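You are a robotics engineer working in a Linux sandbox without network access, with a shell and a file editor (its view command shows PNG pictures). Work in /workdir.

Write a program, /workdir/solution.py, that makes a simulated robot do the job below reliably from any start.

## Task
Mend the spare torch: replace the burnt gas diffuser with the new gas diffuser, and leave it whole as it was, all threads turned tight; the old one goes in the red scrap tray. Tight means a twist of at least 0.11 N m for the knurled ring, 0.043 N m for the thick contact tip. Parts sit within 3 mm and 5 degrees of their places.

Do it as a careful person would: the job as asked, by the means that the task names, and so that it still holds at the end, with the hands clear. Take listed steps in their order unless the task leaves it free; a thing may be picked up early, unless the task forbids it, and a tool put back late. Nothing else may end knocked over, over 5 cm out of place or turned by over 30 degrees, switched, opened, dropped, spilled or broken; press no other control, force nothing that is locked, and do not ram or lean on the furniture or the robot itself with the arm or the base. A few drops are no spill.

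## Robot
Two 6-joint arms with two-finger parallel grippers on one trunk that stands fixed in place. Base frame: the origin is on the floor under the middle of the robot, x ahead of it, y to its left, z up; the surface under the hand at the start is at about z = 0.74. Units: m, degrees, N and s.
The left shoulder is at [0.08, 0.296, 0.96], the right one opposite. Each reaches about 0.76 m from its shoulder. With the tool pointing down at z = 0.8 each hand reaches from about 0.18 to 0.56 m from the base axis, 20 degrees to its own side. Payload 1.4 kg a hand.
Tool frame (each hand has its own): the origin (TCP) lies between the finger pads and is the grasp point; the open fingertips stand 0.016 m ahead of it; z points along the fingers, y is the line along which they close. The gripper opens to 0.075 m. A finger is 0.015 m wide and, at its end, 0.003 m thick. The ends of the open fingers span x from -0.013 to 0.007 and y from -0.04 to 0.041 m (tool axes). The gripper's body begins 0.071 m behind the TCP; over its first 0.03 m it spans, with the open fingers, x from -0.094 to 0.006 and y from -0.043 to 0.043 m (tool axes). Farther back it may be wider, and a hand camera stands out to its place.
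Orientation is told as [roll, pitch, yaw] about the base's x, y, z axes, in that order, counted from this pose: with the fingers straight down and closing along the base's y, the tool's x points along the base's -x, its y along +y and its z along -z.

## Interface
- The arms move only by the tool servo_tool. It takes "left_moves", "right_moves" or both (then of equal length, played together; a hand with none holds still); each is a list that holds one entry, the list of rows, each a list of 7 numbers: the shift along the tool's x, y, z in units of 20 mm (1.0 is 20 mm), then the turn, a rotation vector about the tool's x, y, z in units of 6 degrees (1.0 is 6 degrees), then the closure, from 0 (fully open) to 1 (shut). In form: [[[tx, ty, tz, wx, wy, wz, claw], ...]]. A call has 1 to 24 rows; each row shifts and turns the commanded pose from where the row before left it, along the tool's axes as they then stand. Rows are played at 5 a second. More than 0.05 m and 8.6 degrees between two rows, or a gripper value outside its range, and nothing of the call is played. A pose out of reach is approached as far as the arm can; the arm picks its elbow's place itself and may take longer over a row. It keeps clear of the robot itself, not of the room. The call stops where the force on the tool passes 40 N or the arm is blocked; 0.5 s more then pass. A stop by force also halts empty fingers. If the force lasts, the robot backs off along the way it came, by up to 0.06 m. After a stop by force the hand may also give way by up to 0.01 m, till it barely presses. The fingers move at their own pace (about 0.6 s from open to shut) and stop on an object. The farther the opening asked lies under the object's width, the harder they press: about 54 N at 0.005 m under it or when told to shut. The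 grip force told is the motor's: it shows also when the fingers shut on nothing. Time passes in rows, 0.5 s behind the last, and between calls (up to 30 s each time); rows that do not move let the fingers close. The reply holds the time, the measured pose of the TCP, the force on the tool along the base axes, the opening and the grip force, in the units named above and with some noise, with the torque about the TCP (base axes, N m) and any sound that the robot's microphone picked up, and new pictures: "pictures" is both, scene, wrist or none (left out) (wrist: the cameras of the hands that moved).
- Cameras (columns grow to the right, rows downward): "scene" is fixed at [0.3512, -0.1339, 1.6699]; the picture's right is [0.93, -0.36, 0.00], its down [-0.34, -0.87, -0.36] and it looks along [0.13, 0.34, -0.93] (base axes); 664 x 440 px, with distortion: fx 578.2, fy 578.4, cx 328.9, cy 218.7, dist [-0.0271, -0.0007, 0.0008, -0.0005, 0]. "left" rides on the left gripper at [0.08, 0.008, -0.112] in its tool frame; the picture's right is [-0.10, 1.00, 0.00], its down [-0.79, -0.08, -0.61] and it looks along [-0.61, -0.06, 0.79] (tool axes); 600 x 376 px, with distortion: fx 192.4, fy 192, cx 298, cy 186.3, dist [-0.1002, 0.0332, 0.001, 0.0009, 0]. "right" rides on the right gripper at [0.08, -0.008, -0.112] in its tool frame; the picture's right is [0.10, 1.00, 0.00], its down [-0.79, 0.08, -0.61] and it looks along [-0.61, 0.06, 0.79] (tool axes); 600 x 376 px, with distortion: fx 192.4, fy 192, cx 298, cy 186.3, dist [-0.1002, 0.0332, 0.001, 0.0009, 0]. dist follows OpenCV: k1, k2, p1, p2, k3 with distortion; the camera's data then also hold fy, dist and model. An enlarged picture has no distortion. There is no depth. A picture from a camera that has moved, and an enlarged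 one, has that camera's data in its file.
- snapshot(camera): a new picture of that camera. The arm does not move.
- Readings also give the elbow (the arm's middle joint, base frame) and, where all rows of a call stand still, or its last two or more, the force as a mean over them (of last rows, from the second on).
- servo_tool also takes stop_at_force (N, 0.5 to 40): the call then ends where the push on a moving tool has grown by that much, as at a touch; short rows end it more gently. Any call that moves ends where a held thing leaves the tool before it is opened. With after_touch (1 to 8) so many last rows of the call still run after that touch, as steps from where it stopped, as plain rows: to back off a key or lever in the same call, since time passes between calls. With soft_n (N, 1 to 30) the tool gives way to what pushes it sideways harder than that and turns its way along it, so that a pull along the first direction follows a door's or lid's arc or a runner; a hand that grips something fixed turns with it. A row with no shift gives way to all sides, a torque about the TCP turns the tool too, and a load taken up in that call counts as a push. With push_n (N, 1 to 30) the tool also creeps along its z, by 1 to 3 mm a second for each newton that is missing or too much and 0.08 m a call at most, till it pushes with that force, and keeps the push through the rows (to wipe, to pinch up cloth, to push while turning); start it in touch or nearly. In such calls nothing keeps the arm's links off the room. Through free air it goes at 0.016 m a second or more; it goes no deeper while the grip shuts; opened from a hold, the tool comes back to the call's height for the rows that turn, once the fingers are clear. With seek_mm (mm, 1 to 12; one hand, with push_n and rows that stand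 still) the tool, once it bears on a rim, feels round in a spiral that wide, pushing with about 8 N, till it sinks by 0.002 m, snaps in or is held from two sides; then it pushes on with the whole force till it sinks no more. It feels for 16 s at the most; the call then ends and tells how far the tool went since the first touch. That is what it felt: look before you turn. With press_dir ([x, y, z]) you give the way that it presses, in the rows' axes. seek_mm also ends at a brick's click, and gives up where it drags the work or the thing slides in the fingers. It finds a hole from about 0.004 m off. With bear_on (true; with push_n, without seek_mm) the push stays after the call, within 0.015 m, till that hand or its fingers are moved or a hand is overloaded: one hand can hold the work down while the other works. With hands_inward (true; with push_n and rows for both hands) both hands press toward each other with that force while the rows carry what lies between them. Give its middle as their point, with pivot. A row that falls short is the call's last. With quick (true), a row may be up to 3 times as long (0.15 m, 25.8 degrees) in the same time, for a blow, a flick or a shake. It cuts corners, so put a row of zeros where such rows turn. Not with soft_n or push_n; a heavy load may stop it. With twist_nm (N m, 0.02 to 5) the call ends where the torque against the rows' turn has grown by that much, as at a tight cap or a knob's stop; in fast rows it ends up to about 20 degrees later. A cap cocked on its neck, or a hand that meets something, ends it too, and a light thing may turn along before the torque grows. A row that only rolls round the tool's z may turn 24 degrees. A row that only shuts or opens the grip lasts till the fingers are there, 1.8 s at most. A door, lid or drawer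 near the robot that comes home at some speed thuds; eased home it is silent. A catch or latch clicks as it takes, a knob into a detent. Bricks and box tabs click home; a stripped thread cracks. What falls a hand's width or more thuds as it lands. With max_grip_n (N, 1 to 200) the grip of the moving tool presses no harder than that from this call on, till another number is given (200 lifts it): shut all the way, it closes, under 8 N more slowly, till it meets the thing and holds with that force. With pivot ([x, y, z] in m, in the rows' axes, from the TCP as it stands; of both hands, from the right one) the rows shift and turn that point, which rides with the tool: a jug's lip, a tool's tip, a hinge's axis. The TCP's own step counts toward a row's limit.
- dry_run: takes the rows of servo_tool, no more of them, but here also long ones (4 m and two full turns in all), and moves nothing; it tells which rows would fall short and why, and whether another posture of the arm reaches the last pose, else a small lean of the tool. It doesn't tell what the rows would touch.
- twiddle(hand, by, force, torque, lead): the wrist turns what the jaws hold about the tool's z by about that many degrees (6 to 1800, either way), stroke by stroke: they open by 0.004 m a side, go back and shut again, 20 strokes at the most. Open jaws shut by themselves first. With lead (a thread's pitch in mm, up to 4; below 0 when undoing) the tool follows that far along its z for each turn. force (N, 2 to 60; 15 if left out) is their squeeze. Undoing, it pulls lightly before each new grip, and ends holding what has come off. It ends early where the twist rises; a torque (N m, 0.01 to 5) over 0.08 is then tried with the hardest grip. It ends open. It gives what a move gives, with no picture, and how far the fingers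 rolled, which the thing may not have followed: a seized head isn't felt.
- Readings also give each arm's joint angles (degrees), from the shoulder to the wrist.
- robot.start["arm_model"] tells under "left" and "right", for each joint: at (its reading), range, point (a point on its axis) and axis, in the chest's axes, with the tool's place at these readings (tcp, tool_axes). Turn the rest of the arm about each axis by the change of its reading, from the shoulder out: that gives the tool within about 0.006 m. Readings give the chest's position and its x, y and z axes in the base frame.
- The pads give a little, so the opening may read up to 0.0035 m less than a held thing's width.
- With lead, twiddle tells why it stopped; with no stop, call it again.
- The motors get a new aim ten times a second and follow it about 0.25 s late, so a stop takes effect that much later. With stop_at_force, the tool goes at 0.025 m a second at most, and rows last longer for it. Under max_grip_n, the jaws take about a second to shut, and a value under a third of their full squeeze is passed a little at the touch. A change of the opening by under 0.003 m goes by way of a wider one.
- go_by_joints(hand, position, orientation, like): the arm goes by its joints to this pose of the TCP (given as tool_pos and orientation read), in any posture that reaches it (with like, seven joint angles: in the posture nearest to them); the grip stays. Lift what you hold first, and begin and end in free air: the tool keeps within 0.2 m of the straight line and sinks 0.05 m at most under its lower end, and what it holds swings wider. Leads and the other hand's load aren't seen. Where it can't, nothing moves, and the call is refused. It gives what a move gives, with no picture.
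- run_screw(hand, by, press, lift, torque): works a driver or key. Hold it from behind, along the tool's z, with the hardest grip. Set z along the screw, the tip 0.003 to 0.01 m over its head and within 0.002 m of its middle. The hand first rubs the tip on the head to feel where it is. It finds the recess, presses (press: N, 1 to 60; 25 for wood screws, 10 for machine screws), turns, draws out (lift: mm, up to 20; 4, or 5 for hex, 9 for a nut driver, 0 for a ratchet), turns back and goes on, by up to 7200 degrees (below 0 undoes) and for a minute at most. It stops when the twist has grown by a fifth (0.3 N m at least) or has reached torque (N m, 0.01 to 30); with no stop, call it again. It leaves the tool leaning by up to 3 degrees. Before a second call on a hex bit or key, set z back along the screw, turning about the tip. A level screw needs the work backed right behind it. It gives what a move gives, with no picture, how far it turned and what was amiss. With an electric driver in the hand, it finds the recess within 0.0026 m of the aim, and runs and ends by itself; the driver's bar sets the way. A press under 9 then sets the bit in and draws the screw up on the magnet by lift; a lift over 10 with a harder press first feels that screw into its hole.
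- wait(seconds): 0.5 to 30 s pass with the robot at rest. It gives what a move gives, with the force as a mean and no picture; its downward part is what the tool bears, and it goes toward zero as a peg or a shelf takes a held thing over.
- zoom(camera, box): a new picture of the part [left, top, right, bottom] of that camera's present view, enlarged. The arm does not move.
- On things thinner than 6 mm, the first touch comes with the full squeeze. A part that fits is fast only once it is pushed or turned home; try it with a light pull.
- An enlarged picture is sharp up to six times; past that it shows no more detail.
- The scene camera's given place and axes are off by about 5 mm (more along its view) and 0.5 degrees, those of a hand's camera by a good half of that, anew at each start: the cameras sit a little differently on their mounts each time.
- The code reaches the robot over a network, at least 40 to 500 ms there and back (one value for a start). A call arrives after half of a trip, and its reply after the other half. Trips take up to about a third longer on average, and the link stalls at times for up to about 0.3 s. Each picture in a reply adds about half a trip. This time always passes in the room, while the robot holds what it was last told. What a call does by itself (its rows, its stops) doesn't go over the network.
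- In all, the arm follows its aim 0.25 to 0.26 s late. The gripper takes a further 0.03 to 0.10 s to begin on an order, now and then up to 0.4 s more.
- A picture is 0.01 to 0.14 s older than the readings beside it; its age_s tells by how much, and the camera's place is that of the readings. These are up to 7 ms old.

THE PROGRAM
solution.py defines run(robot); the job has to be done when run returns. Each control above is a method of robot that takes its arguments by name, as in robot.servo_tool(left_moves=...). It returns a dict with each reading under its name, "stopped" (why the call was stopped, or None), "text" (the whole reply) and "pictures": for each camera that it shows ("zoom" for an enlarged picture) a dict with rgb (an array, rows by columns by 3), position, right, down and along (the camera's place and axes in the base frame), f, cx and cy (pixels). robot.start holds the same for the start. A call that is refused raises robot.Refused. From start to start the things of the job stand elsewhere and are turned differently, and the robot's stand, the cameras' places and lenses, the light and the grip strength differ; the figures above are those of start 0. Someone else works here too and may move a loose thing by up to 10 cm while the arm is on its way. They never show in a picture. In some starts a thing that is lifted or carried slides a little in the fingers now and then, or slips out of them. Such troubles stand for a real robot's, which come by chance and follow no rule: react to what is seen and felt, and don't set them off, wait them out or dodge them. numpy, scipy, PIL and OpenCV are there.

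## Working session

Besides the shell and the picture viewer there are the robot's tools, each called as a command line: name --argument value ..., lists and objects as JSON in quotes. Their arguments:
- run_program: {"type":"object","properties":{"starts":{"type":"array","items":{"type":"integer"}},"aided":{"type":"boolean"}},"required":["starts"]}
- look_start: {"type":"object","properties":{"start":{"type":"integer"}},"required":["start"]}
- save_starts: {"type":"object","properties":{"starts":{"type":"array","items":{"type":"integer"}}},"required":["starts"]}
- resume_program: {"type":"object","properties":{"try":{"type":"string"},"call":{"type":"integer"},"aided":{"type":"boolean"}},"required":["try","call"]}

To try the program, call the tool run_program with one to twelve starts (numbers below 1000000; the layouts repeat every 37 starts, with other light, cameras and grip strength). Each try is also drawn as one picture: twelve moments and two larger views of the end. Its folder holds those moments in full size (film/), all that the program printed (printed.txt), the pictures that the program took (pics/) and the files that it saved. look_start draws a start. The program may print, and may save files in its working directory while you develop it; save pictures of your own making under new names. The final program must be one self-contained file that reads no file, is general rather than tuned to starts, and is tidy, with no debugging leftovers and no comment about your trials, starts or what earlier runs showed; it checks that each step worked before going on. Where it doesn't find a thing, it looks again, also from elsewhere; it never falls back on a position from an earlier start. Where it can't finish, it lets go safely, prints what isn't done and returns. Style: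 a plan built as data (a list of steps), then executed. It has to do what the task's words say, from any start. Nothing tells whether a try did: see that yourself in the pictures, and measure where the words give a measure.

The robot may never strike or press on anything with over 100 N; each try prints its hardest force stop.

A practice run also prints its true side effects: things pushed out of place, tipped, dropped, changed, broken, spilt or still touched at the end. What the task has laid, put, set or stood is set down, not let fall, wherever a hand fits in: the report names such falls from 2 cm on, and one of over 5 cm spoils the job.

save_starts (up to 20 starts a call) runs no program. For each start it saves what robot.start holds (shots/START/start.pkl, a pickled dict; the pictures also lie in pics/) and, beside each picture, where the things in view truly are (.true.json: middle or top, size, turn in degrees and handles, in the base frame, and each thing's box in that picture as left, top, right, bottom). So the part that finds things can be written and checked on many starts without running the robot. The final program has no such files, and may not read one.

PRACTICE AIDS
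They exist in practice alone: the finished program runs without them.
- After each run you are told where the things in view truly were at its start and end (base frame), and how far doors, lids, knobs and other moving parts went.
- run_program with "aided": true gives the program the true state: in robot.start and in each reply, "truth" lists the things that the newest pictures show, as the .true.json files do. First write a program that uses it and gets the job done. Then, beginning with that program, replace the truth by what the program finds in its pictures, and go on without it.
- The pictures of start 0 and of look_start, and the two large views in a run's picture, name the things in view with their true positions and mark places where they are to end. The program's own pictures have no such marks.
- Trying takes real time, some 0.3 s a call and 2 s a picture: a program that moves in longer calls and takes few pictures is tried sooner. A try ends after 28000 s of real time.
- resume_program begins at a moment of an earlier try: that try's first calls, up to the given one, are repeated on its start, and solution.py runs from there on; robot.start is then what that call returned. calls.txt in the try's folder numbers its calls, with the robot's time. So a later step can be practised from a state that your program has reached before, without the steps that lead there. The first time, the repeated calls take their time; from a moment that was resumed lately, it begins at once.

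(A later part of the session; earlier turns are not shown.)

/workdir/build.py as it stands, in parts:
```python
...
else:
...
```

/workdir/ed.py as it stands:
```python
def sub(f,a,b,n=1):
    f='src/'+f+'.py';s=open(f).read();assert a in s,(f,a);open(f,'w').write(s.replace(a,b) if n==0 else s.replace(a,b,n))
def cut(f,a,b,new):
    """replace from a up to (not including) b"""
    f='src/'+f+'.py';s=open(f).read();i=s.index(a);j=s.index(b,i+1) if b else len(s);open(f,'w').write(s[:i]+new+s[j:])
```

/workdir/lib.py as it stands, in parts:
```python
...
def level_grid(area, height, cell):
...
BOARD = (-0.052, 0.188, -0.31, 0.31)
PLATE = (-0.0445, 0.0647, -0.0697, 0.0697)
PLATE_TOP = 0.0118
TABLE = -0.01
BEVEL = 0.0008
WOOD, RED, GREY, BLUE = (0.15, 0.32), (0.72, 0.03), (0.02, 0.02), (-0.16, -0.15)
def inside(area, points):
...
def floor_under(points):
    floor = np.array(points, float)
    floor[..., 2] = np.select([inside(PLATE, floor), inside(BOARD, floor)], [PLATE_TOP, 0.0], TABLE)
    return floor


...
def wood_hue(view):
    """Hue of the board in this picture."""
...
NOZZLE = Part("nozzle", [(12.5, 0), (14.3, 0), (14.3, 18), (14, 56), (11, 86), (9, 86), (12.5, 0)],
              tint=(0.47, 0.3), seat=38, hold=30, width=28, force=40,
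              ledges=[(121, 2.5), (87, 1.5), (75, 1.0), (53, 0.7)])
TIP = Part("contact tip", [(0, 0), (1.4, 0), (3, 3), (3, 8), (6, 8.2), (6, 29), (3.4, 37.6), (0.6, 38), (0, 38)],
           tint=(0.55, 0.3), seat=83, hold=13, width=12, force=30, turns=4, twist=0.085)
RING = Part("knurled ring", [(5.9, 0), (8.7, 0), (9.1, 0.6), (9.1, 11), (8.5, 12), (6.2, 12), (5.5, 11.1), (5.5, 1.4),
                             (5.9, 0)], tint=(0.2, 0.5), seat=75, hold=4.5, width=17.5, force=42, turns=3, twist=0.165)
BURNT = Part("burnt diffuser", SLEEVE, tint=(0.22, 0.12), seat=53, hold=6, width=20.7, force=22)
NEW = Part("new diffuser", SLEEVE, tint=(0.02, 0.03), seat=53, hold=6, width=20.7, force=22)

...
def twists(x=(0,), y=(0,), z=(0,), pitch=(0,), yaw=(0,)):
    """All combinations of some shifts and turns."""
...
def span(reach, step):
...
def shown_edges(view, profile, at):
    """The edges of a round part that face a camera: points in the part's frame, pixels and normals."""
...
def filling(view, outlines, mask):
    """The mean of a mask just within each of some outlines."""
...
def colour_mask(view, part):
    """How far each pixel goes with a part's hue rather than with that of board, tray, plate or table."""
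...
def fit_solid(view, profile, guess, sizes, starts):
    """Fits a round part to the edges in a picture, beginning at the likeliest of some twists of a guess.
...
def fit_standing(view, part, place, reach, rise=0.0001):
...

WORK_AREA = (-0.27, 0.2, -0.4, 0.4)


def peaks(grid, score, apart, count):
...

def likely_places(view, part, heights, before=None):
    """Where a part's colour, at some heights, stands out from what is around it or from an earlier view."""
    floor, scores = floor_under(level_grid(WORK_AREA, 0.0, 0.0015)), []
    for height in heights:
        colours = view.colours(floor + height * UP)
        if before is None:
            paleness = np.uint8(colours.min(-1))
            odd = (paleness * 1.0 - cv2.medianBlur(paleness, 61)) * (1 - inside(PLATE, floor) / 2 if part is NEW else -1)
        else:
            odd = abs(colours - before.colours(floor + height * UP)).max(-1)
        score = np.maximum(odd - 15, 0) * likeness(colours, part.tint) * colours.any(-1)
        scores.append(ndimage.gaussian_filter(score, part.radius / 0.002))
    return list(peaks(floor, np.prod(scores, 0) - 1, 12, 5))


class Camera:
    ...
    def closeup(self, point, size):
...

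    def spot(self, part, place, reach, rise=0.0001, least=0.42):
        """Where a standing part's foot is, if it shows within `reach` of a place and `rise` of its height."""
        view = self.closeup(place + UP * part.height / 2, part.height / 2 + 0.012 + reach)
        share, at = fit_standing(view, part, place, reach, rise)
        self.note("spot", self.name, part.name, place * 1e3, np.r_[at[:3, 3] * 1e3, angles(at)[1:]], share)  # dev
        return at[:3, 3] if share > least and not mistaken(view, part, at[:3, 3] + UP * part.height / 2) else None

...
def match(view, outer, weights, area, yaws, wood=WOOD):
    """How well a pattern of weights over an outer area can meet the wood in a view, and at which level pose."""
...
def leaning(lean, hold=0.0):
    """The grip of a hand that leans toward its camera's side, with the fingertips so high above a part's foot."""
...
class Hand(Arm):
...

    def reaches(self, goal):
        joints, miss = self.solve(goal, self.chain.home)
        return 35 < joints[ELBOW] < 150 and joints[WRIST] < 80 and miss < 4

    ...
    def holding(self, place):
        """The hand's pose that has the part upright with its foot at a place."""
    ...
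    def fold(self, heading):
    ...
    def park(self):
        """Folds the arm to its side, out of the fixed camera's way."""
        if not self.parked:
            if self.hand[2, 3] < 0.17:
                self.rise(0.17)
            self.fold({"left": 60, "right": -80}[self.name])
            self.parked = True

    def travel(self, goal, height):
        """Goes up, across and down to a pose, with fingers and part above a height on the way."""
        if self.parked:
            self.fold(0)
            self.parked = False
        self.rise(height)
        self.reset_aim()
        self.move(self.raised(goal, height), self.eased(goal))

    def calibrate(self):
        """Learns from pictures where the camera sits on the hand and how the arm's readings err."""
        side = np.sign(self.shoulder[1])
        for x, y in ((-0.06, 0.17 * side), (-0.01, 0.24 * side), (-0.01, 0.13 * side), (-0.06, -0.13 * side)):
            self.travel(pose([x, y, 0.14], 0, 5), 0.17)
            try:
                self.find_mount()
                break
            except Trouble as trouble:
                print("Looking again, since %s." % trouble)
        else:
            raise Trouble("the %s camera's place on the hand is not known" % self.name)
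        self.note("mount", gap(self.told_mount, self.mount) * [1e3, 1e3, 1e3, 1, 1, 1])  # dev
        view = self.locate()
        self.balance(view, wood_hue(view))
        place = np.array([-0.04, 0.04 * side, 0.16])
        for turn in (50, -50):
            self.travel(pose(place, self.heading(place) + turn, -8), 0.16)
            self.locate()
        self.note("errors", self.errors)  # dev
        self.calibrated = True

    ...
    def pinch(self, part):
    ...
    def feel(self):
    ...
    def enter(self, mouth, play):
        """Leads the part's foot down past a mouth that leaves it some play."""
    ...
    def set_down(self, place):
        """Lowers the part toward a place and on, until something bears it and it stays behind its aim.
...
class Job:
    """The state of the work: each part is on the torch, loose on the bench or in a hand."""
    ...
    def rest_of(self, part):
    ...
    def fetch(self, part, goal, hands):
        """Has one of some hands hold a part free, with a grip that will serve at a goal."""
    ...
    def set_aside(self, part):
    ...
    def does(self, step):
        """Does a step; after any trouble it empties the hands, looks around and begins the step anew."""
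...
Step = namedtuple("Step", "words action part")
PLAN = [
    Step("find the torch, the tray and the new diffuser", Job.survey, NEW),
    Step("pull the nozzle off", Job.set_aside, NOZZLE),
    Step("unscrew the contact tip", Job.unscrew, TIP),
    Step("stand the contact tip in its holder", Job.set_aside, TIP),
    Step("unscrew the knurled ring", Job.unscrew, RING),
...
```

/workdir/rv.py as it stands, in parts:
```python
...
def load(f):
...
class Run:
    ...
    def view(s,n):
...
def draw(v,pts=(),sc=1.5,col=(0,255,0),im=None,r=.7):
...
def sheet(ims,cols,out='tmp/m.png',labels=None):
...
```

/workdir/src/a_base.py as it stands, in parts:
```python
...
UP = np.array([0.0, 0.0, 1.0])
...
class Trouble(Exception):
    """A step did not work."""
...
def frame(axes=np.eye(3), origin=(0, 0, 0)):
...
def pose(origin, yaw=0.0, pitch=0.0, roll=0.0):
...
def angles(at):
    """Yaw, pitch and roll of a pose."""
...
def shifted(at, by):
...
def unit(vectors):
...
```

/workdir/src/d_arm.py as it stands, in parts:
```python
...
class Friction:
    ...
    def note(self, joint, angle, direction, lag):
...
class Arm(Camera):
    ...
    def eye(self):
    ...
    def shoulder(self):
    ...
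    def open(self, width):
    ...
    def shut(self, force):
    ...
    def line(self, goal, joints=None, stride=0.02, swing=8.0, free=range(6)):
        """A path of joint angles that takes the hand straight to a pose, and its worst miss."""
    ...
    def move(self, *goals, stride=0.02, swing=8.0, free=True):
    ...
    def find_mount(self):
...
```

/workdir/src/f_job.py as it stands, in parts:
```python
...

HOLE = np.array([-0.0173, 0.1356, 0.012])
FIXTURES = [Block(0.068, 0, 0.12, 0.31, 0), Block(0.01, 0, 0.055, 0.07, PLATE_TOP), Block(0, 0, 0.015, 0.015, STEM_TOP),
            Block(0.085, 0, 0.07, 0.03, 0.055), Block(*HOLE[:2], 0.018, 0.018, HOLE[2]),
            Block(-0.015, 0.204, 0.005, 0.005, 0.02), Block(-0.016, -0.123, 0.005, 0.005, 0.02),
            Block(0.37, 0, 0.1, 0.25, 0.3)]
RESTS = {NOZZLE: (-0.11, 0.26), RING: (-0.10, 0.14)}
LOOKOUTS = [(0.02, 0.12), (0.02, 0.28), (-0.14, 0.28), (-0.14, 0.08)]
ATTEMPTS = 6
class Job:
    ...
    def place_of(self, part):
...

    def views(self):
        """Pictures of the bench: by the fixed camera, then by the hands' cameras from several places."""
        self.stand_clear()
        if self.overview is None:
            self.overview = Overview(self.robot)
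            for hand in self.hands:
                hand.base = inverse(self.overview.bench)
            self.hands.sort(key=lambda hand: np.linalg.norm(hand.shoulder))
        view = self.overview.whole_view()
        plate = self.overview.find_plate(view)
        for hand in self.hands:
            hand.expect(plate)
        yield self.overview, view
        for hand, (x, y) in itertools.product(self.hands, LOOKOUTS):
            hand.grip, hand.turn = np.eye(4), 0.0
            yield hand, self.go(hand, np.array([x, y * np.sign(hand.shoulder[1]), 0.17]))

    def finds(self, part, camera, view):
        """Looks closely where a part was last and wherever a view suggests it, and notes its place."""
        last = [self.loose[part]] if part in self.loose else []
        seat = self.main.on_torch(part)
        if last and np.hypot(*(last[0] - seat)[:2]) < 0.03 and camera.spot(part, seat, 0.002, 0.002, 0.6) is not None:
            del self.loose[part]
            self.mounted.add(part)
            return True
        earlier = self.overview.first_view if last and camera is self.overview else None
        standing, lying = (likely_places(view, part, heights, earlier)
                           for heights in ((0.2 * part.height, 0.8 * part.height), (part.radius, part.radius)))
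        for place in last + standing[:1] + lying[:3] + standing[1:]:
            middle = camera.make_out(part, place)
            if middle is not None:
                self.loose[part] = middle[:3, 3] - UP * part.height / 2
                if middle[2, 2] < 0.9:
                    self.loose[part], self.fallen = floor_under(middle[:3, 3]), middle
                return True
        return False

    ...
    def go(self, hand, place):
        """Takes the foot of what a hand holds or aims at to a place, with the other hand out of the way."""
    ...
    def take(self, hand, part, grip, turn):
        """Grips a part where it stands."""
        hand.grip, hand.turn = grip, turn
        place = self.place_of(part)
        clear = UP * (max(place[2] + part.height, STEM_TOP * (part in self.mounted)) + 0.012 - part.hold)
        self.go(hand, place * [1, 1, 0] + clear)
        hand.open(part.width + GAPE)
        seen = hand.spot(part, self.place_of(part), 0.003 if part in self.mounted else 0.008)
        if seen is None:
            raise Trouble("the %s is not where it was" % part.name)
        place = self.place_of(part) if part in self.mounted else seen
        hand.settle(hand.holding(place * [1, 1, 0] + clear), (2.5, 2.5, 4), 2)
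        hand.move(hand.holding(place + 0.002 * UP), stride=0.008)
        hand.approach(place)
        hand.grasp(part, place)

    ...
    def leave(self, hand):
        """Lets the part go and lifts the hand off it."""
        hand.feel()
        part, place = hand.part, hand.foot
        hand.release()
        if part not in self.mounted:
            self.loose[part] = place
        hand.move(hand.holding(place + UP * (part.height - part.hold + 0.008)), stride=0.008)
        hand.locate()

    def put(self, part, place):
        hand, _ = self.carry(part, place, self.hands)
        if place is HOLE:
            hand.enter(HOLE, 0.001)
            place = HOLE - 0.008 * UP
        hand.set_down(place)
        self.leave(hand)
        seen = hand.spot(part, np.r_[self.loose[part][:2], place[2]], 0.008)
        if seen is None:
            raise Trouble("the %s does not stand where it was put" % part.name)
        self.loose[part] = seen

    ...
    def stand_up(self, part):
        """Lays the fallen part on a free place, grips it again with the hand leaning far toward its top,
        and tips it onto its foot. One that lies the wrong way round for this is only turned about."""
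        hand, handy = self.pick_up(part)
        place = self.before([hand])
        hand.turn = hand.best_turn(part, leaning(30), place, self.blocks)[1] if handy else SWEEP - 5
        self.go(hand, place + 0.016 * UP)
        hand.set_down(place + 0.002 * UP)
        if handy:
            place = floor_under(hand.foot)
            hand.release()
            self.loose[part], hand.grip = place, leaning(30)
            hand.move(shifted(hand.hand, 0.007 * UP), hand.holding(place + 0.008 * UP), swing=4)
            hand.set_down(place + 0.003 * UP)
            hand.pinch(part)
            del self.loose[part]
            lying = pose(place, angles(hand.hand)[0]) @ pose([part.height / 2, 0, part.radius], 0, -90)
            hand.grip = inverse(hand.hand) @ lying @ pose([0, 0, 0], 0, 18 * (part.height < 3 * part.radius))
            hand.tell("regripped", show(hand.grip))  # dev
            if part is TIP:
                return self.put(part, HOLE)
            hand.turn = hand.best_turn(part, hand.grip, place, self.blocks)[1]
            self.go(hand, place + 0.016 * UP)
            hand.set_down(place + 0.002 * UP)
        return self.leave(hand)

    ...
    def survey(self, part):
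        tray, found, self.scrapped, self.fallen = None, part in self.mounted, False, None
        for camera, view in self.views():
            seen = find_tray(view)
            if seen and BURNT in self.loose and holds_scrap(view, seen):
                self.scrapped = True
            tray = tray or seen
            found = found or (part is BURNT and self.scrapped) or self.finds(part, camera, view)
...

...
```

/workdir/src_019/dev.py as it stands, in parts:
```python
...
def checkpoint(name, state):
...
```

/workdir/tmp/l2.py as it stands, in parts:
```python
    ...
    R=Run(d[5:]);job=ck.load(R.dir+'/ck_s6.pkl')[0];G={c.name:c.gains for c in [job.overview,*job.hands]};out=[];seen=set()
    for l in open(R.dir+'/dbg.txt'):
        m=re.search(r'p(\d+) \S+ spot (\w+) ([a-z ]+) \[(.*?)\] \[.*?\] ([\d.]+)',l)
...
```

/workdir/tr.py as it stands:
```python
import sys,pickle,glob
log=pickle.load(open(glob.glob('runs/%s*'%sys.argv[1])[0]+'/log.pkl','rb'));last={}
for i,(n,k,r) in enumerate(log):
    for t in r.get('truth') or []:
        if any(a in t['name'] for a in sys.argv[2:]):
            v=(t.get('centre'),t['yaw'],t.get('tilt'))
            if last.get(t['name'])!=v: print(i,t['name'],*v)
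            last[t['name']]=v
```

View /workdir/tmp/m.png

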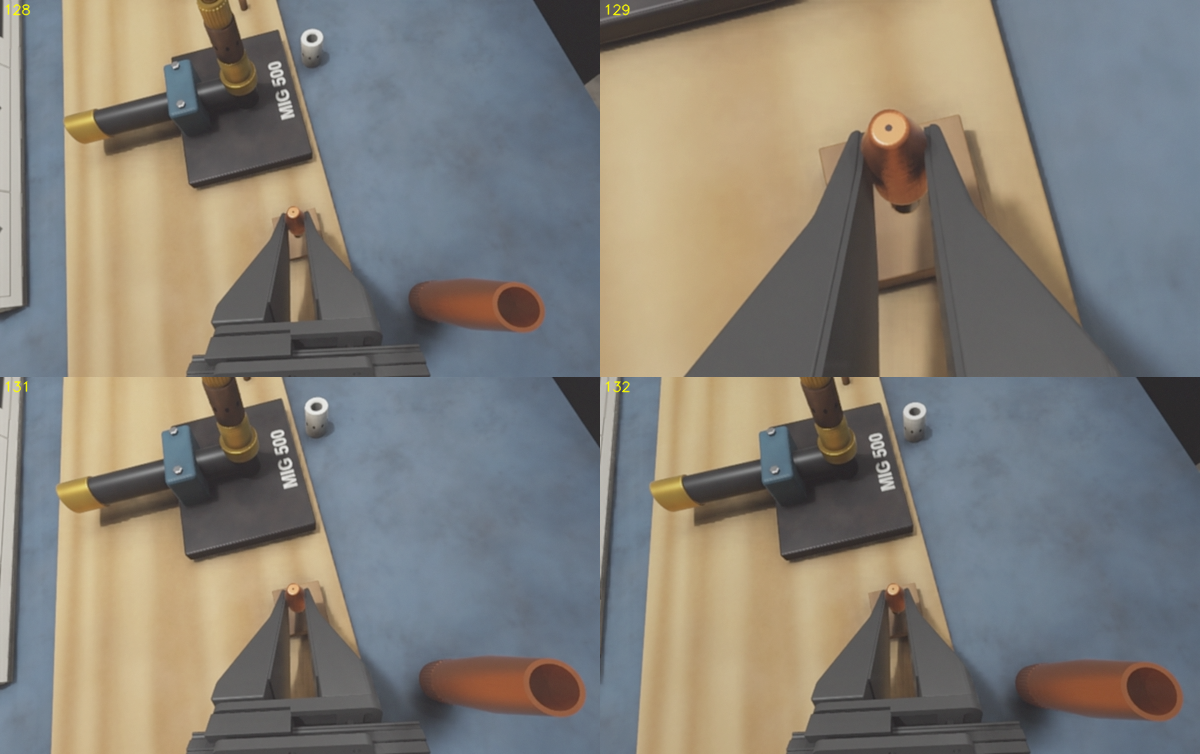

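```bash
cd /workdir; python3 tr.py 022_start37 nozzle | head -8; cat > tmp/l3.py <<'E'
import sys; sys.path.insert(0,'.')
from rv import *
def test(run,ps,part=NOZZLE):
    R=Run(run); ims=[]
    for p in ps:
        v=R.view(p); place=np.array([0,0,part.seat]); out=[]
        for reach,rise,tilt,tl in ((.002,.002,.1,(0,)),(.002,.002,2,(0,))):
            starts = twists(span(reach, 0.0007), span(reach, 0.0007), span(2 * rise, 0.0007))
            s,at=fit_solid(v, part.profile, frame(origin=place), [reach, reach, rise, tilt, tilt, 0.01], starts)
            px=shown_edges(v,part.profile,at)[1]
            out+=[round(s,2),np.r_[at[:3,3]*1e3,angles(at)[1:]].round(1),round(float(filling(v,px[None],colour_mask(v,part))[0]),2)]
        print(run,p,*out); ims.append(draw(v,px,sc=.8))
    return ims
ims=test('022_start37',[15,20,39,47,63,10])+test('022_start41',[30,31,70])
sheet(ims,3)
E
python3 tmp/l3.py
```

```text
0 copper nozzle [0.452, 0.2, 0.831] -90.0 0
31 copper nozzle [0.45, 0.2, 0.834] -87.0 3
022_start37 15 0.63 [-3.1  0.1 37.1 -0.  -0.1] 0.81 0.65 [-3.2 -0.  37.6 -0.1 -0.2] 0.81
022_start37 20 0.51 [-0.3 -0.5 37.9 -0.   0. ] 0.95 0.52 [-0.1 -0.4 37.8 -0.2  0.2] 0.95
022_start37 39 0.18 [ 0.8 -1.2 40.1 -0.   0. ] 0.15 0.18 [ 0.7 -1.  39.8  0.1  0.9] 0.15
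022_start37 47 0.22 [ 0.2  0.6 38.  -0.   0. ] 0.28 0.26 [ 0.7  1.  38.3 -0.3  0.6] 0.28
022_start37 63 0.52 [-0.3 -0.5 37.6 -0.1  0. ] 0.95 0.49 [-0.1 -0.3 38.  -0.5 -0.2] 0.96
022_start37 10 0.69 [ 0.1  0.5 38.7  0.  -0. ] 0.99 0.74 [ 0.4  0.5 37.6  0.7  0.2] 0.99
022_start41 30 0.27 [-2.1  1.1 37.4  0.  -0. ] 0.24 0.28 [-2.   0.9 37.3 -0.  -0.3] 0.25
022_start41 31 0.29 [-2.1  1.  37.1 -0.  -0. ] 0.24 0.29 [-2.1  0.9 37.2 -0.3 -0.3] 0.25
022_start41 70 0.07 [ 0.8  1.8 35.4  0.  -0. ] 0.24 0.08 [ 0.5  1.8 37.4  1.  -0.9] 0.24
```

View /workdir/tmp/m.png

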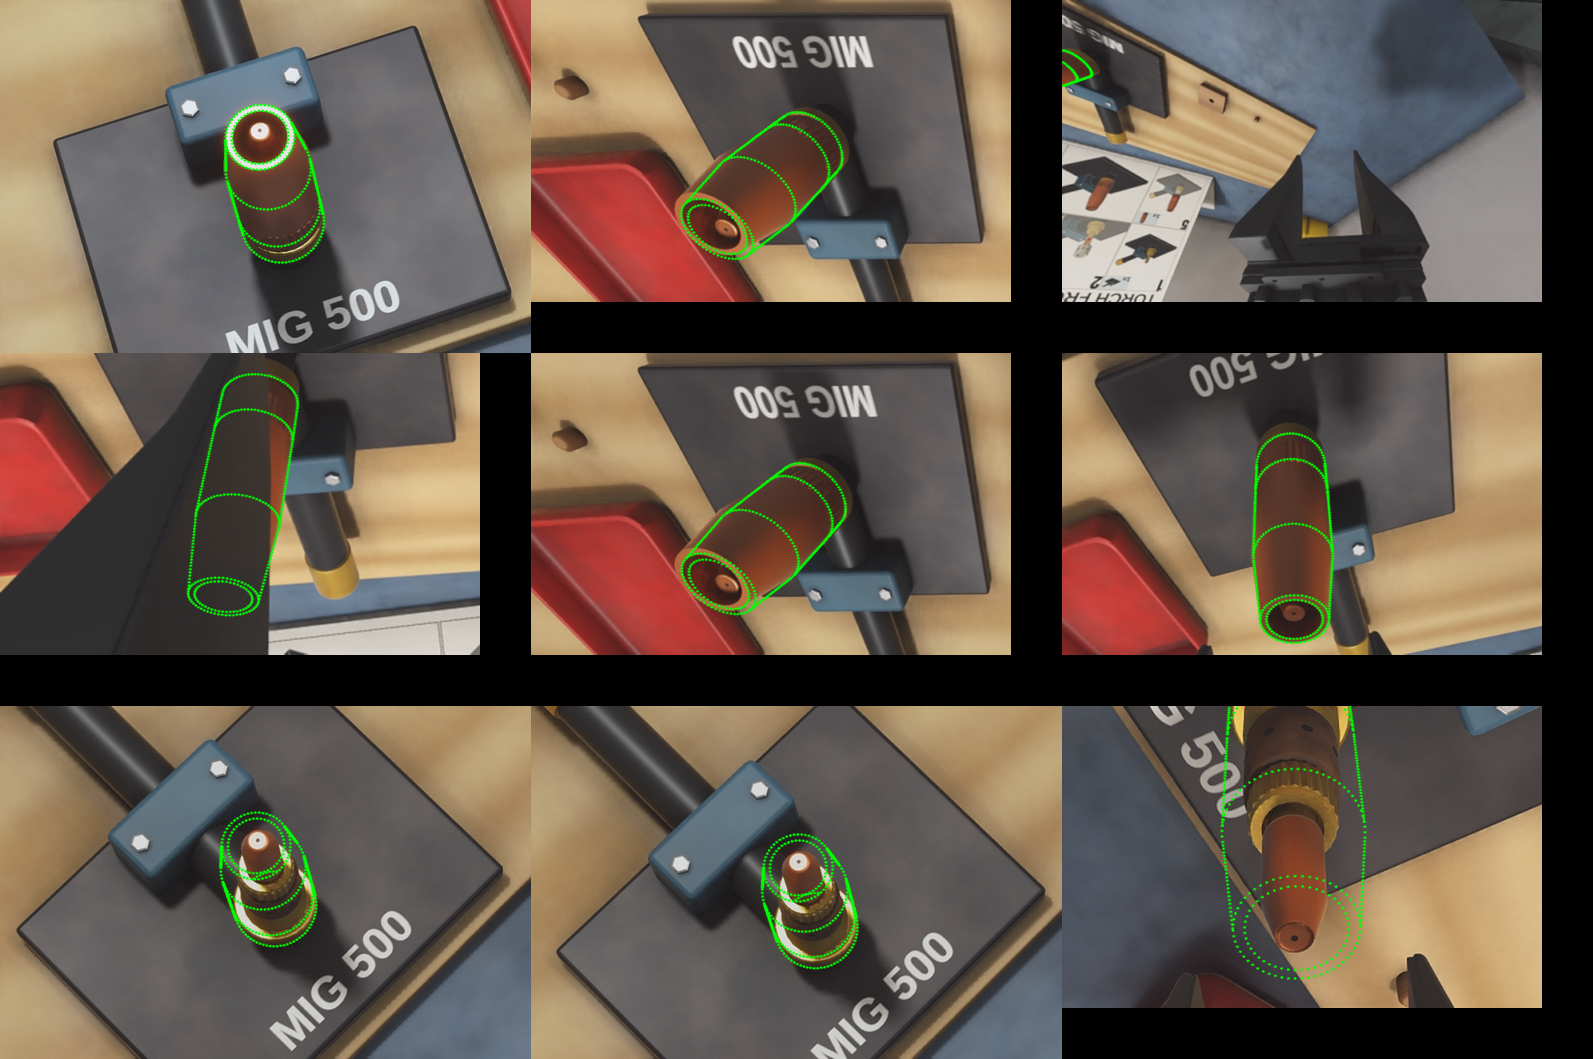

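```bash
cd /workdir; cat > tmp/l4.py <<'E'
import sys,re; sys.path.insert(0,'.')
from rv import *
P={p.name:p for p in (NOZZLE,TIP,RING,BURNT,NEW)}
for d in sorted(glob.glob('runs/020_*'))[:12]:
    R=Run(d[5:]); line=[]; seen=set()
    for l in open(d+'/dbg.txt'):
        m=re.match(r'#\d+ p(\d+) \S+ spot left ([a-z ]+) \[(.*?)\]',l)
        if m and m[2] not in seen and m[2]!='new diffuser':
            seen.add(m[2]); v=R.view(int(m[1])); pl=np.array(m[3].split(),float)*1e-3
            w=R.view(6); red,blue=np.subtract(WOOD,wood_hue(w)); v.rgb=v.rgb*np.exp([red,0,-blue],dtype=np.float32)
            order=[NOZZLE,TIP,RING,BURNT]; i=order.index(P[m[2]])
            for part in order[max(i-1,0):i+1]:
                s,at=fit_standing(v,part,np.r_[pl[:2],part.seat],.002,.002)
                f=filling(v,shown_edges(v,part.profile,at)[1][None],colour_mask(v,part))[0]
                line.append('%s%s %.2f*%.2f'%('+' if part is P[m[2]] else '-',part.name[:3],s,f))
    print(d[9:],' | '.join(line))
E
python3 tmp/l4.py
```

```text
start0 +noz 0.68*0.93 | -noz 0.05*0.20 | +con 0.81*0.91 | -con 0.24*0.11 | +knu 0.72*0.72 | -knu 0.34*0.51 | +bur 0.65*0.81
start12 +noz 0.69*0.95 | -noz 0.07*0.18 | +con 0.81*0.99 | -con 0.17*0.19 | +knu 0.82*0.98 | -knu 0.42*0.60 | +bur 0.69*0.82
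start13 +noz 0.61*0.94 | -noz 0.05*0.18 | +con 0.81*1.00 | -con 0.19*0.25 | +knu 0.78*0.99 | -knu 0.31*0.60 | +bur 0.69*0.86
start14 +noz 0.55*0.96 | -noz 0.11*0.14 | +con 0.78*0.98 | -con 0.27*0.21 | +knu 0.72*0.99 | -knu 0.26*0.61 | +bur 0.64*0.81
start15 +noz 0.74*0.98 | -noz 0.07*0.19 | +con 0.77*0.98 | -con 0.25*0.12 | +knu 0.73*0.89 | -knu 0.25*0.68 | +bur 0.73*0.84
start16 +noz 0.60*1.00 | -noz 0.05*0.16 | +con 0.82*0.98 | -con 0.20*0.14 | +knu 0.76*0.96 | -knu 0.29*0.53 | +bur 0.63*0.81
start17 +noz 0.64*0.98 | -noz 0.07*0.20 | +con 0.79*0.91 | -con 0.24*0.18 | +knu 0.72*0.89 | -knu 0.33*0.51 | +bur 0.60*0.84
start18 +noz 0.65*0.96 | -noz 0.05*0.15 | +con 0.79*1.00 | -con 0.20*0.23 | +knu 0.74*0.98 | -knu 0.28*0.60 | +bur 0.69*0.83
start19 +noz 0.65*0.94 | -noz 0.04*0.16 | +con 0.81*0.98 | -con 0.20*0.23 | +knu 0.76*0.99 | -knu 0.38*0.62 | +bur 0.71*0.85
start40 +noz 0.61*0.98 | -noz 0.07*0.16 | +con 0.81*0.98 | -con 0.18*0.18 | +knu 0.78*0.97 | -knu 0.26*0.57 | +bur 0.65*0.85
start6 +noz 0.71*0.99 | -noz 0.05*0.16 | +con 0.80*0.99 | -con 0.23*0.13 | +knu 0.78*0.99 | -knu 0.28*0.60 | +bur 0.73*0.84
start9 +noz 0.70*0.97 | -noz 0.07*0.18 | +con 0.75*0.99 | -con 0.15*0.24 | +knu 0.72*0.99 | -knu 0.30*0.60 | +bur 0.64*0.81
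```

```bash
cd /workdir; python3 - <<'E'
import pickle,glob
for d in sorted(glob.glob('runs/02[02]_*')+glob.glob('runs/019_*')):
    L=pickle.load(open(d+'/log.pkl','rb'))
    print([k['box'] for n,k,r in L if n=='zoom'][1],end=' ')
E
ls shots | tr '\n' ' '; ls *.py tmp/*.py | tr '\n' ' '
```

```text
[158, 152, 475, 362] [88, 94, 485, 357] [66, 104, 554, 428] [0, 0, 664, 440] [54, 106, 557, 440] [0, 0, 664, 440] [0, 0, 664, 440] [85, 64, 653, 440] [0, 0, 664, 440] [44, 72, 600, 440] [0, 0, 664, 440] [2, 25, 629, 440] [0, 0, 664, 440] [0, 0, 664, 440] [138, 140, 495, 376] [0, 0, 664, 440] [0, 0, 664, 440] [88, 104, 531, 398] [89, 99, 502, 373] [60, 82, 600, 440] [111, 117, 458, 347] [85, 64, 653, 440] [84, 98, 512, 381] [2, 25, 629, 440] [0, 32, 616, 440] [0, 0, 664, 440] [31, 47, 624, 440] [0, 0, 664, 440] 0 1 10 11 12 13 14 15 16 17 18 19 2 3 4 5 6 7 8 9 aims.py ana.py ba0.py build.py cal0.py cal1.py chk.py ck.py devh.py e1.py e10.py e11.py e12.py e13.py e14.py e15.py e2.py e3.py e4.py e5.py e6.py e7.py e8.py e9.py ed.py fing0.py kin.py lib.py mont.py rv.py solution.py tmp/a1.py tmp/a2.py tmp/a3.py tmp/a4.py tmp/a5.py tmp/a6.py tmp/a7.py tmp/a8.py tmp/a9.py tmp/c1.py tmp/i1.py tmp/i2.py tmp/i3.py tmp/i4.py tmp/insp.py tmp/l1.py tmp/l2.py tmp/l3.py tmp/l4.py tmp/lay.py tmp/m2.py tmp/m3.py tmp/m4.py tmp/meas.py tmp/s1.py tmp/s2.py tmp/t1.py tr.py trk0.py vis0.py 
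```

```bash
cd /workdir; cp -r src src_022; python3 - <<'E'
from ed import *
sub('b_view','''PLATE_TOP = 0.0118
''','''HOLE = np.array([-0.0173, 0.1356, 0.012])
PLATE_TOP = 0.0118
HOLE_BOTTOM = 0.004
''')
sub('b_view','''    floor[..., 2] = np.select([inside(PLATE, floor), inside(BOARD, floor)], [PLATE_TOP, 0.0], TABLE)
''','''    in_hole = np.linalg.norm((floor - HOLE)[..., :2], axis=-1) < 0.005
    floor[..., 2] = np.select([in_hole, inside(PLATE, floor), inside(BOARD, floor)], [HOLE_BOTTOM, PLATE_TOP, 0], TABLE)
''')
sub('f_job','''HOLE = np.array([-0.0173, 0.1356, 0.012])
''','')
sub('c_parts','''WORK_AREA = (-0.27, 0.2, -0.4, 0.4)
''','''WORK_AREA = (-0.27, 0.2, -0.4, 0.4)
TABLE_AREA = (-0.3, 0.23, -0.48, 0.62)
''')
sub('c_parts','''def likely_places(view, part, heights, before=None):''','''def likely_places(view, part, area, heights, before=None):''')
sub('c_parts','''floor_under(level_grid(WORK_AREA, 0.0, 0.0015))''','''floor_under(level_grid(area, 0.0, 0.0015))''')
sub('c_parts','''    def spot(self, part, place, reach, rise=0.0001, least=0.42):''','''    def sees_on_stem(self, part, seat):
        """Whether a part is on the torch's stem, be it a little high or askew."""
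        view = self.closeup(seat + UP * part.height / 2, part.height / 2 + 0.015)
        share, at = fit_standing(view, part, seat, 0.0025, 0.002)
        filled = filling(view, shown_edges(view, part.profile, at)[1][None], colour_mask(view, part))[0]
        self.note("on_stem", self.name, part.name, at[:3, 3] * 1e3, share, filled)  # dev
        return share * filled > 0.32

    def spot(self, part, place, reach, rise=0.0001):''')
sub('c_parts','share > least and','share > 0.42 and')
sub('f_job','camera.spot(part, seat, 0.002, 0.002, 0.6) is not None:','camera.sees_on_stem(part, seat):')
sub('f_job','likely_places(view, part, heights, earlier)','likely_places(view, part, TABLE_AREA if last else WORK_AREA, heights, earlier)')
sub('f_job','''        seen = hand.spot(part, self.place_of(part), 0.003 if part in self.mounted else 0.008)
        if seen is None:
            raise Trouble("the %s is not where it was" % part.name)
        place = self.place_of(part) if part in self.mounted else seen
''','''        place = self.place_of(part) if part in self.mounted else hand.spot(part, place, 0.008)
        if place is None or (part in self.mounted and not hand.sees_on_stem(part, place)):
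            raise Trouble("the %s is not where it was" % part.name)
''')
sub('f_job','''            self.loose[part] = place
        hand.move(hand.holding(place + UP''','''            self.loose[part] = floor_under(place)
        hand.move(hand.holding(place + UP''')
sub('f_job','''            hand.enter(HOLE, 0.001)
            place = HOLE - 0.008 * UP
        hand.set_down(place)
        self.leave(hand)
        seen = hand.spot(part, np.r_[self.loose[part][:2], place[2]], 0.008)
''','''            hand.enter(HOLE, 0.001)
        hand.set_down(floor_under(place))
        self.leave(hand)
        seen = hand.spot(part, self.loose[part], 0.008)
''')
sub('f_job','''LOOKOUTS = [(0.02, 0.12), (0.02, 0.28), (-0.14, 0.28), (-0.14, 0.08)]''','''LOOKOUTS = np.array([(-0.02, 0.17, 0.17), (-0.2, 0.1, 0.17), (-0.2, 0.38, 0.17), (-0.02, -0.17, 0.17),
                     (-0.2, -0.2, 0.17)])''')
sub('f_job','''    def views(self):
        """Pictures of the bench: by the fixed camera, then by the hands' cameras from several places."""''','''    def views(self, near):
        """Pictures of the bench: by the fixed camera, then by the hands' cameras from ever farther places."""''')
sub('f_job','''        for hand, (x, y) in itertools.product(self.hands, LOOKOUTS):
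            hand.grip, hand.turn = np.eye(4), 0.0
            yield hand, self.go(hand, np.array([x, y * np.sign(hand.shoulder[1]), 0.17]))
''','''        for place in sorted(LOOKOUTS, key=lambda place: np.linalg.norm(place - near)):
            hand = min(self.hands, key=lambda hand: np.linalg.norm(hand.shoulder - place))
            hand.grip, hand.turn = leaning(-25), 0.0
            yield hand, self.go(hand, hand.drawn_in(place, 0.36))
''')
sub('f_job','in self.views():','in self.views(self.loose.get(part, HOLE)):')
sub('e_hand','''    def reaches(self, goal):''','''    def drawn_in(self, place, reach):
        """A place, drawn toward the shoulder until it is within some reach."""
        outward = (place - self.shoulder) * [1, 1, 0]
        return place - unit(outward) * max(np.linalg.norm(outward) - reach, 0)

    def reaches(self, goal):''')
sub('e_hand','''            self.travel(pose([x, y, 0.14], 0, 5), 0.17)
            try:
                self.find_mount()''','''            try:
                self.travel(pose([x, y, 0.14], 0, 5), 0.17)
                self.find_mount()''')
sub('e_hand','place = np.array([-0.04, 0.04 * side, 0.16])','place = self.drawn_in(np.array([-0.04, 0.04 * side, 0.16]), 0.45)')
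sub('e_hand','''            self.fold({"left": 60, "right": -80}[self.name])''','''            self.fold(0)
            self.fold({"left": 60, "right": -80}[self.name])''')
sub('e_hand','''        """Folds the arm to its side, out of the fixed camera's way."""''','''        """Draws the arm in, and only then swings it to its side, out of the fixed camera's way."""''')
sub('f_job','''            hand.move(shifted(hand.hand, 0.007 * UP), hand.holding(place + 0.008 * UP), swing=4)
            hand.set_down(place + 0.003 * UP)
            hand.pinch(part)
            del self.loose[part]
            lying = pose(place, angles(hand.hand)[0]) @ pose([part.height / 2, 0, part.radius], 0, -90)
''','''            lying = pose(place, angles(hand.hand)[0]) @ pose([part.height / 2, 0, part.radius], 0, -90)
            beside = place + 0.007 * (part is TIP) * lying[:3, 2]
            hand.move(shifted(hand.hand, 0.007 * UP), hand.holding(beside + 0.008 * UP), swing=4)
            hand.set_down(beside + 0.003 * UP)
            hand.pinch(part)
            del self.loose[part]
''')
E
grep -n "self.loose\[part\] = middle" -B1 -A3 src/f_job.py; sed -n '/CHECKPOINT t1/,/STEP 2/p' runs/022_start39/dbg.txt | grep -v settle | cut -c1-170
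```

```text
90-            if middle is not None:
91:                self.loose[part] = middle[:3, 3] - UP * part.height / 2
92-                if middle[2, 2] < 0.9:
93-                    self.loose[part], self.fallen = floor_under(middle[:3, 3]), middle
94-                return True
#74 p27 144s CHECKPOINT t1 call 75
#75 p28 144s plate [4.5 -0.3 0. ] [0.31 -0.04 -0.15] [210 115]
#76 p29 144s make_out scene nozzle [-114.42 193.24 -10. ] [-157.3 201.7 6.66] [-0.98 0.21 -0. ] 0.718
#76 p29 144s tray [5.39 -234.26 46. 56. 28. 2.44] False
#76 p29 144s straddle left 14.8 [0. -0. 0.] -3.09 True
#80 p30 157s locate [102 23] [-0.22 -0.48 0.03 -0.01 -0.01 0.16 0.12 0.47 0.08] [0.31 -0.04 -0.15]
#82 p31 158s make_out left nozzle [-157.3 201.7 -10. ] [-155.89 201.51 2.83] [-0.98 0.21 -0.02] 0.788
#82 p31 158s straddle left 14.8 [0. -0. 0.] -3.03 True
#86 p32 171s locate [103 22] [0.21 0.13 0. 0.02 0.02 -0.16 0.1 0.12 0.06] [0.43 0.43 -0.06]
#88 p32 177s slid [-155.89 201.51 -6. ] [-153.9 200.7 -5.7 -12.5 -0.4 -0.1] foot [-153.94 200.73 -5.7 ] [0.1 -0.4 1.1] 0 45.2 0.1
#89 p32 179s slid [-155.89 201.51 -9.27] [-152.1 200.7 -8.9 -12.4 -0.7 -0.1] foot [-152.11 200.72 -8.93] [-1. -0. 2.] 0.02 45.2 0
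#90 p32 181s slid [-155.89 201.51 -12.85] [-152.2 200.7 -8.8 -12.3 -0.7 -0.1] foot [-152.17 200.73 -8.85] [-0.1 -0.5 7.2] -0.01 45.2 0.1
#96 p33 194s locate [84 0] [0.23 0.27 -0.02 0.02 0.05 -0.09 0. 0.12 -0. ] [0.53 0.55 -0. ]
#97 p33 198s slid [-140. 240. -6.] [-140.2 240.4 -7.5 -41.5 -0.1 -0.1] foot [-140.22 240.38 -7.48] [-0.1 -0.3 0.2] -0.06 28.9 33.2
#98 p33 199s slid [-140. 240. -11.17] [-140.9 239.2 -8.8 -41.6 0. -0.2] foot [-140.94 239.21 -8.77] [-2.6 1.1 4.5] -0.02 28.9 32.1
#99 p33 202s slid [-140. 240. -14.86] [-140.8 239.8 -9.2 -41.5 0. -0.3] foot [-140.8 239.84 -9.18] [-4.5 0.8 8.4] 0.01 28.9 32.8
#103 p33 210s slid [-140.8 239.84 -5. ] [-139.2 238.9 -4.2 -41.5 -30.6 -0.2] foot [-139.23 238.87 -4.16] [-0.8 -0.9 1.5] 0.01 45.6 0
#104 p33 212s slid [-140.8 239.84 -7.79] [-138.2 239.4 -6.2 -41.6 -30.5 0.1] foot [-138.21 239.41 -6.2 ] [-1.1 0.3 3.5] -0.05 45.9 0
#105 p33 215s slid [-140.8 239.84 -11.43] [-138.1 238.7 -6.2 -41.8 -30.7 0.3] foot [-138.06 238.73 -6.24] [-3.5 2.2 11.2] -0.12 45.9 0.6
#107 p33 218s regripped [40.2 -1.3 -11.6 0.4 -59.2 -0.4] [-138.1 239.1 -6.3 -41.6 -30.8 0.2] foot [-108.66 211.27 4.3 ] [-0.1 0.1 0.3] 0 27.9 32.9
#112 p34 231s locate [28 0] [0.41 -0.45 -0.47 -0.2 -0.27 -0.13 0. 0.09 -0.02] [0.53 0.67 -0. ]
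#113 p34 234s slid [-140.8 239.84 -6. ] [-145.1 250.1 32.7 -71.5 58.9 -0.2] foot [-142.96 239.39 -7.7 ] [-0.7 0.3 -0. ] 0.01 27.9 32.5
#114 p34 236s slid [-140.8 239.84 -11.02] [-143.6 249.7 28.7 -71.7 59.1 -0.3] foot [-141.51 239.11 -11.75] [-2.2 1.4 0.5] 0.01 27.9 32.4
#115 p34 238s slid [-140.8 239.84 -14.33] [-142.2 249.1 26.3 -70.9 58.7 0.5] foot [-139.74 238.39 -14.06] [-1.6 -0. 2.3] 0.09 27.9 32.6
#116 p34 240s slid [-140.8 239.84 -17.65] [-141.9 249.3 26.3 -71.1 58.9 0.7] foot [-139.47 238.69 -14.12] [-1.9 -0.3 3.6] 0.09 27.9 32.8
#120 p35 246s locate [29 0] [-0.02 0.14 0.04 0.03 -0.07 0.04 -0. 0.04 -0. ] [0.54 0.77 -0.02]
#123 p36 253s plate [4.5 -0.3 0. ] [0.3 -0.04 -0.14] [210 114]
#124 p37 253s make_out scene nozzle [-139.47 238.69 -14.12] [-138.19 239.06 28.88] [0. -0. 1.] 0.639
#124 p37 253s tray [5.64 -232.46 46. 56. 28. 1.97] False
#124 p37 253s STEP 2 unscrew the contact tip
```

```bash
cd /workdir; cat > e16.py <<'E'

def drop(job, part, rng):
    """dev: let a part fall on its way between torch and rest"""
    rest = job.rest_of(part)
    hand = job.fetch(part, rest, [job.main])
    share = rng.uniform(0, 1)
    hand.turn = 0
    job.go(hand, rest * [share, share, 0] + UP * job.cruise * (1 if share < .8 else rng.uniform(.3, 1)))
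    note("DROP", part.name, hand.foot * 1e3)
    hand.open(part.width + .003); hand.shut(10)

def main(robot):
    job = Job(robot)
    rng = np.random.default_rng(int(abs(robot.start['left_tool_pos'][0]) * 1e4))
    job.does(PLAN[0])
    for k in range(4):
        state = []
        def act(job, part):
            if not state:
                drop(job, part, rng); state.append(1); checkpoint("d%d" % k, (job, 1)); job.main.feel()
            job.set_aside(part)
        global ATTEMPTS
        ATTEMPTS = 3
        ok = job.does(Step("recover", act, NOZZLE)); print(k, ok)
        if not ok: return
E
python3 build.py dev e16.py; python3 chk.py | grep "undefined\|shadows"
```

```text
shadows .fit_outline drop
undefined .run BLOB
undefined .run HOOK
shadows .harness main
shadows .harness run
```

run_program --starts '[37,42,43,44,45,47]' --aided true

```text
start 37: the program ran to its end; ended at 739 s after 364 calls; force stops 0; side effects: tn nozzle was dropped, not set down; picture: runs/023_start37/film.png
truly, at the start (base frame, m): new gas diffuser middle [0.417, 0.049, 0.761], turned 120.0 degrees; thick contact tip middle [0.452, 0.2, 0.852], turned -90.0 degrees; copper nozzle middle [0.452, 0.2, 0.831], turned -90.0 degrees; scrap top [0.52, 0.057, 0.754], turned 3.0 degrees; spare torch neck middle [0.505, 0.2, 0.795], turned -90.0 degrees; torch parts board middle [0.52, 0.2, 0.751], turned -90.0 degrees; red scrap tray middle [0.52, 0.057, 0.762], turned 3.0 degrees
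truly, at the end (base frame, m): new gas diffuser middle [0.417, 0.049, 0.761], turned 120.0 degrees; knurled ring middle [0.452, 0.2, 0.831], turned -90.0 degrees; thick contact tip middle [0.452, 0.2, 0.852], turned -90.0 degrees; copper nozzle middle [0.346, 0.298, 0.755], turned 43.0 degrees; burnt gas diffuser middle [0.452, 0.2, 0.814], turned -90.0 degrees; scrap top [0.52, 0.057, 0.754], turned 3.0 degrees
Could not recover yet: the nozzle has slid in the fingers.
Could not recover yet: the nozzle is not in the fingers.
0 True
Could not recover yet: the nozzle is not in the fingers.
1 True
Could not recover yet: the nozzle is not in the fingers.
2 True
Could not recover yet: the nozzle is not in the fingers.
Could not recover yet: a move ended early (stopped in row 13 (left hand): the held thing left the tool; the commanded pose is now the measured one).
Could not recover yet: a place is out of the left arm's reach.
3 False

start 42: the program ran to its end; ended at 614 s after 285 calls; force stops 0; side effects: tn nozzle on the floor; picture: runs/023_start42/film.png
truly, at the start (base frame, m): new gas diffuser middle [0.474, -0.004, 0.761], turned -132.0 degrees; thick contact tip middle [0.452, 0.1, 0.852], turned -90.0 degrees; copper nozzle middle [0.452, 0.1, 0.831], turned -90.0 degrees; scrap top [0.46, -0.135, 0.754], turned -90.0 degrees; red scrap tray middle [0.46, -0.135, 0.762], turned -90.0 degrees; spare torch neck middle [0.505, 0.1, 0.795], turned -90.0 degrees; torch parts board middle [0.52, 0.1, 0.751], turned -90.0 degrees
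truly, at the end (base frame, m): new gas diffuser middle [0.474, -0.004, 0.761], turned -132.0 degrees; knurled ring middle [0.452, 0.1, 0.831], turned -90.0 degrees; thick contact tip middle [0.452, 0.1, 0.852], turned -90.0 degrees; copper nozzle middle [0.107, 0.594, 0.015], turned -17.0 degrees; burnt gas diffuser middle [0.452, 0.1, 0.814], turned -90.0 degrees; scrap top [0.46, -0.135, 0.754], turned -90.0 degrees
Could not recover yet: the nozzle is not in the fingers.
0 True
Could not recover yet: the nozzle is not in the fingers.
Could not recover yet: the nozzle is nowhere to be seen.
Could not recover yet: the nozzle is nowhere to be seen.
1 False

start 43: the program ran to its end; ended at 548 s after 284 calls; force stops 0; side effects: none; picture: runs/023_start43/film.png
truly, at the start (base frame, m): new gas diffuser middle [0.365, -0.046, 0.751], turned -126.0 degrees; thick contact tip middle [0.452, 0.1, 0.852], turned -90.0 degrees; copper nozzle middle [0.452, 0.1, 0.831], turned -90.0 degrees; scrap top [0.511, -0.076, 0.754], turned 76.0 degrees; spare torch neck middle [0.505, 0.1, 0.795], turned -90.0 degrees; red scrap tray middle [0.511, -0.076, 0.762], turned 76.0 degrees; torch parts board middle [0.52, 0.1, 0.751], turned -90.0 degrees
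truly, at the end (base frame, m): new gas diffuser middle [0.365, -0.046, 0.751], turned -126.0 degrees; knurled ring middle [0.452, 0.1, 0.831], turned -90.0 degrees; thick contact tip middle [0.452, 0.1, 0.852], turned -90.0 degrees; copper nozzle middle [0.356, 0.289, 0.783], turned -81.0 degrees; burnt gas diffuser middle [0.452, 0.1, 0.814], turned -90.0 degrees; scrap top [0.511, -0.076, 0.754], turned 76.0 degrees
Could not recover yet: the nozzle is not in the fingers.
0 True
Could not recover yet: the nozzle is not in the fingers.
1 True
Could not recover yet: the nozzle is not where it was.
Could not recover yet: the nozzle is not where it was.
Could not recover yet: the nozzle is not where it was.
2 False

start 44: the program ran to its end; ended at 621 s after 280 calls; force stops 0; side effects: tn nozzle on the floor; picture: runs/023_start44/film.png
truly, at the start (base frame, m): new gas diffuser middle [0.397, -0.077, 0.751], turned 138.0 degrees; thick contact tip middle [0.502, 0.05, 0.852], turned -90.0 degrees; copper nozzle middle [0.502, 0.05, 0.831], turned -90.0 degrees; scrap top [0.553, -0.138, 0.754], turned 99.0 degrees; spare torch neck middle [0.555, 0.05, 0.795], turned -90.0 degrees; red scrap tray middle [0.553, -0.138, 0.762], turned 99.0 degrees; torch parts board middle [0.57, 0.05, 0.751], turned -90.0 degrees
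truly, at the end (base frame, m): new gas diffuser middle [0.397, -0.077, 0.751], turned 138.0 degrees; knurled ring middle [0.502, 0.05, 0.831], turned -90.0 degrees; thick contact tip middle [0.502, 0.05, 0.852], turned -90.0 degrees; copper nozzle middle [-0.055, 0.333, 0.015], turned 124.0 degrees; burnt gas diffuser middle [0.502, 0.05, 0.814], turned -90.0 degrees; scrap top [0.553, -0.138, 0.754], turned 99.0 degrees
Could not recover yet: the nozzle is not in the fingers.
0 True
Could not recover yet: the nozzle is not in the fingers.
Could not recover yet: the nozzle is nowhere to be seen.
Could not recover yet: the nozzle is nowhere to be seen.
1 False

start 45: the program ran to its end; ended at 385 s after 229 calls; force stops 0; side effects: tn nozzle was dropped, not set down; picture: runs/023_start45/film.png
truly, at the start (base frame, m): new gas diffuser middle [0.34, -0.04, 0.751], turned -81.0 degrees; thick contact tip middle [0.452, 0.1, 0.852], turned -90.0 degrees; copper nozzle middle [0.452, 0.1, 0.831], turned -90.0 degrees; scrap top [0.46, -0.135, 0.754], turned -90.0 degrees; spare torch neck middle [0.505, 0.1, 0.795], turned -90.0 degrees; red scrap tray middle [0.46, -0.135, 0.762], turned -90.0 degrees; torch parts board middle [0.52, 0.1, 0.751], turned -90.0 degrees
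truly, at the end (base frame, m): new gas diffuser middle [0.34, -0.04, 0.751], turned -81.0 degrees; knurled ring middle [0.452, 0.1, 0.831], turned -90.0 degrees; thick contact tip middle [0.452, 0.1, 0.852], turned -90.0 degrees; copper nozzle middle [0.364, 0.31, 0.783], turned -137.0 degrees; burnt gas diffuser middle [0.452, 0.1, 0.814], turned -90.0 degrees; scrap top [0.46, -0.135, 0.754], turned -90.0 degrees
Could not recover yet: the nozzle is not in the fingers.
0 True
Could not recover yet: the nozzle is not in the fingers.
1 True
Could not recover yet: the nozzle is not in the fingers.
2 True
Could not recover yet: the nozzle is not in the fingers.
Could not recover yet: a move ended early (stopped in row 3 (left hand): the held thing left the tool; the commanded pose is now the measured one).
3 True

start 47: the program ran to its end; ended at 434 s after 205 calls; force stops 0; side effects: none; picture: runs/023_start47/film.png
truly, at the start (base frame, m): new gas diffuser middle [0.403, 0.046, 0.751], turned -19.0 degrees; thick contact tip middle [0.502, 0.15, 0.852], turned -90.0 degrees; copper nozzle middle [0.502, 0.15, 0.831], turned -90.0 degrees; scrap top [0.51, -0.085, 0.754], turned -90.0 degrees; spare torch neck middle [0.555, 0.15, 0.795], turned -90.0 degrees; red scrap tray middle [0.51, -0.085, 0.762], turned -90.0 degrees; torch parts board middle [0.57, 0.15, 0.751], turned -90.0 degrees
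truly, at the end (base frame, m): new gas diffuser middle [0.403, 0.046, 0.751], turned -19.0 degrees; knurled ring middle [0.502, 0.15, 0.831], turned -90.0 degrees; thick contact tip middle [0.502, 0.15, 0.852], turned -90.0 degrees; copper nozzle middle [0.132, 0.162, 0.06], turned -8.0 degrees; burnt gas diffuser middle [0.502, 0.15, 0.814], turned -90.0 degrees; scrap top [0.51, -0.085, 0.754], turned -90.0 degrees
Could not recover yet: the nozzle is not in the fingers.
Could not recover yet: the nozzle is nowhere to be seen.
Could not recover yet: the nozzle is nowhere to be seen.
0 False
```

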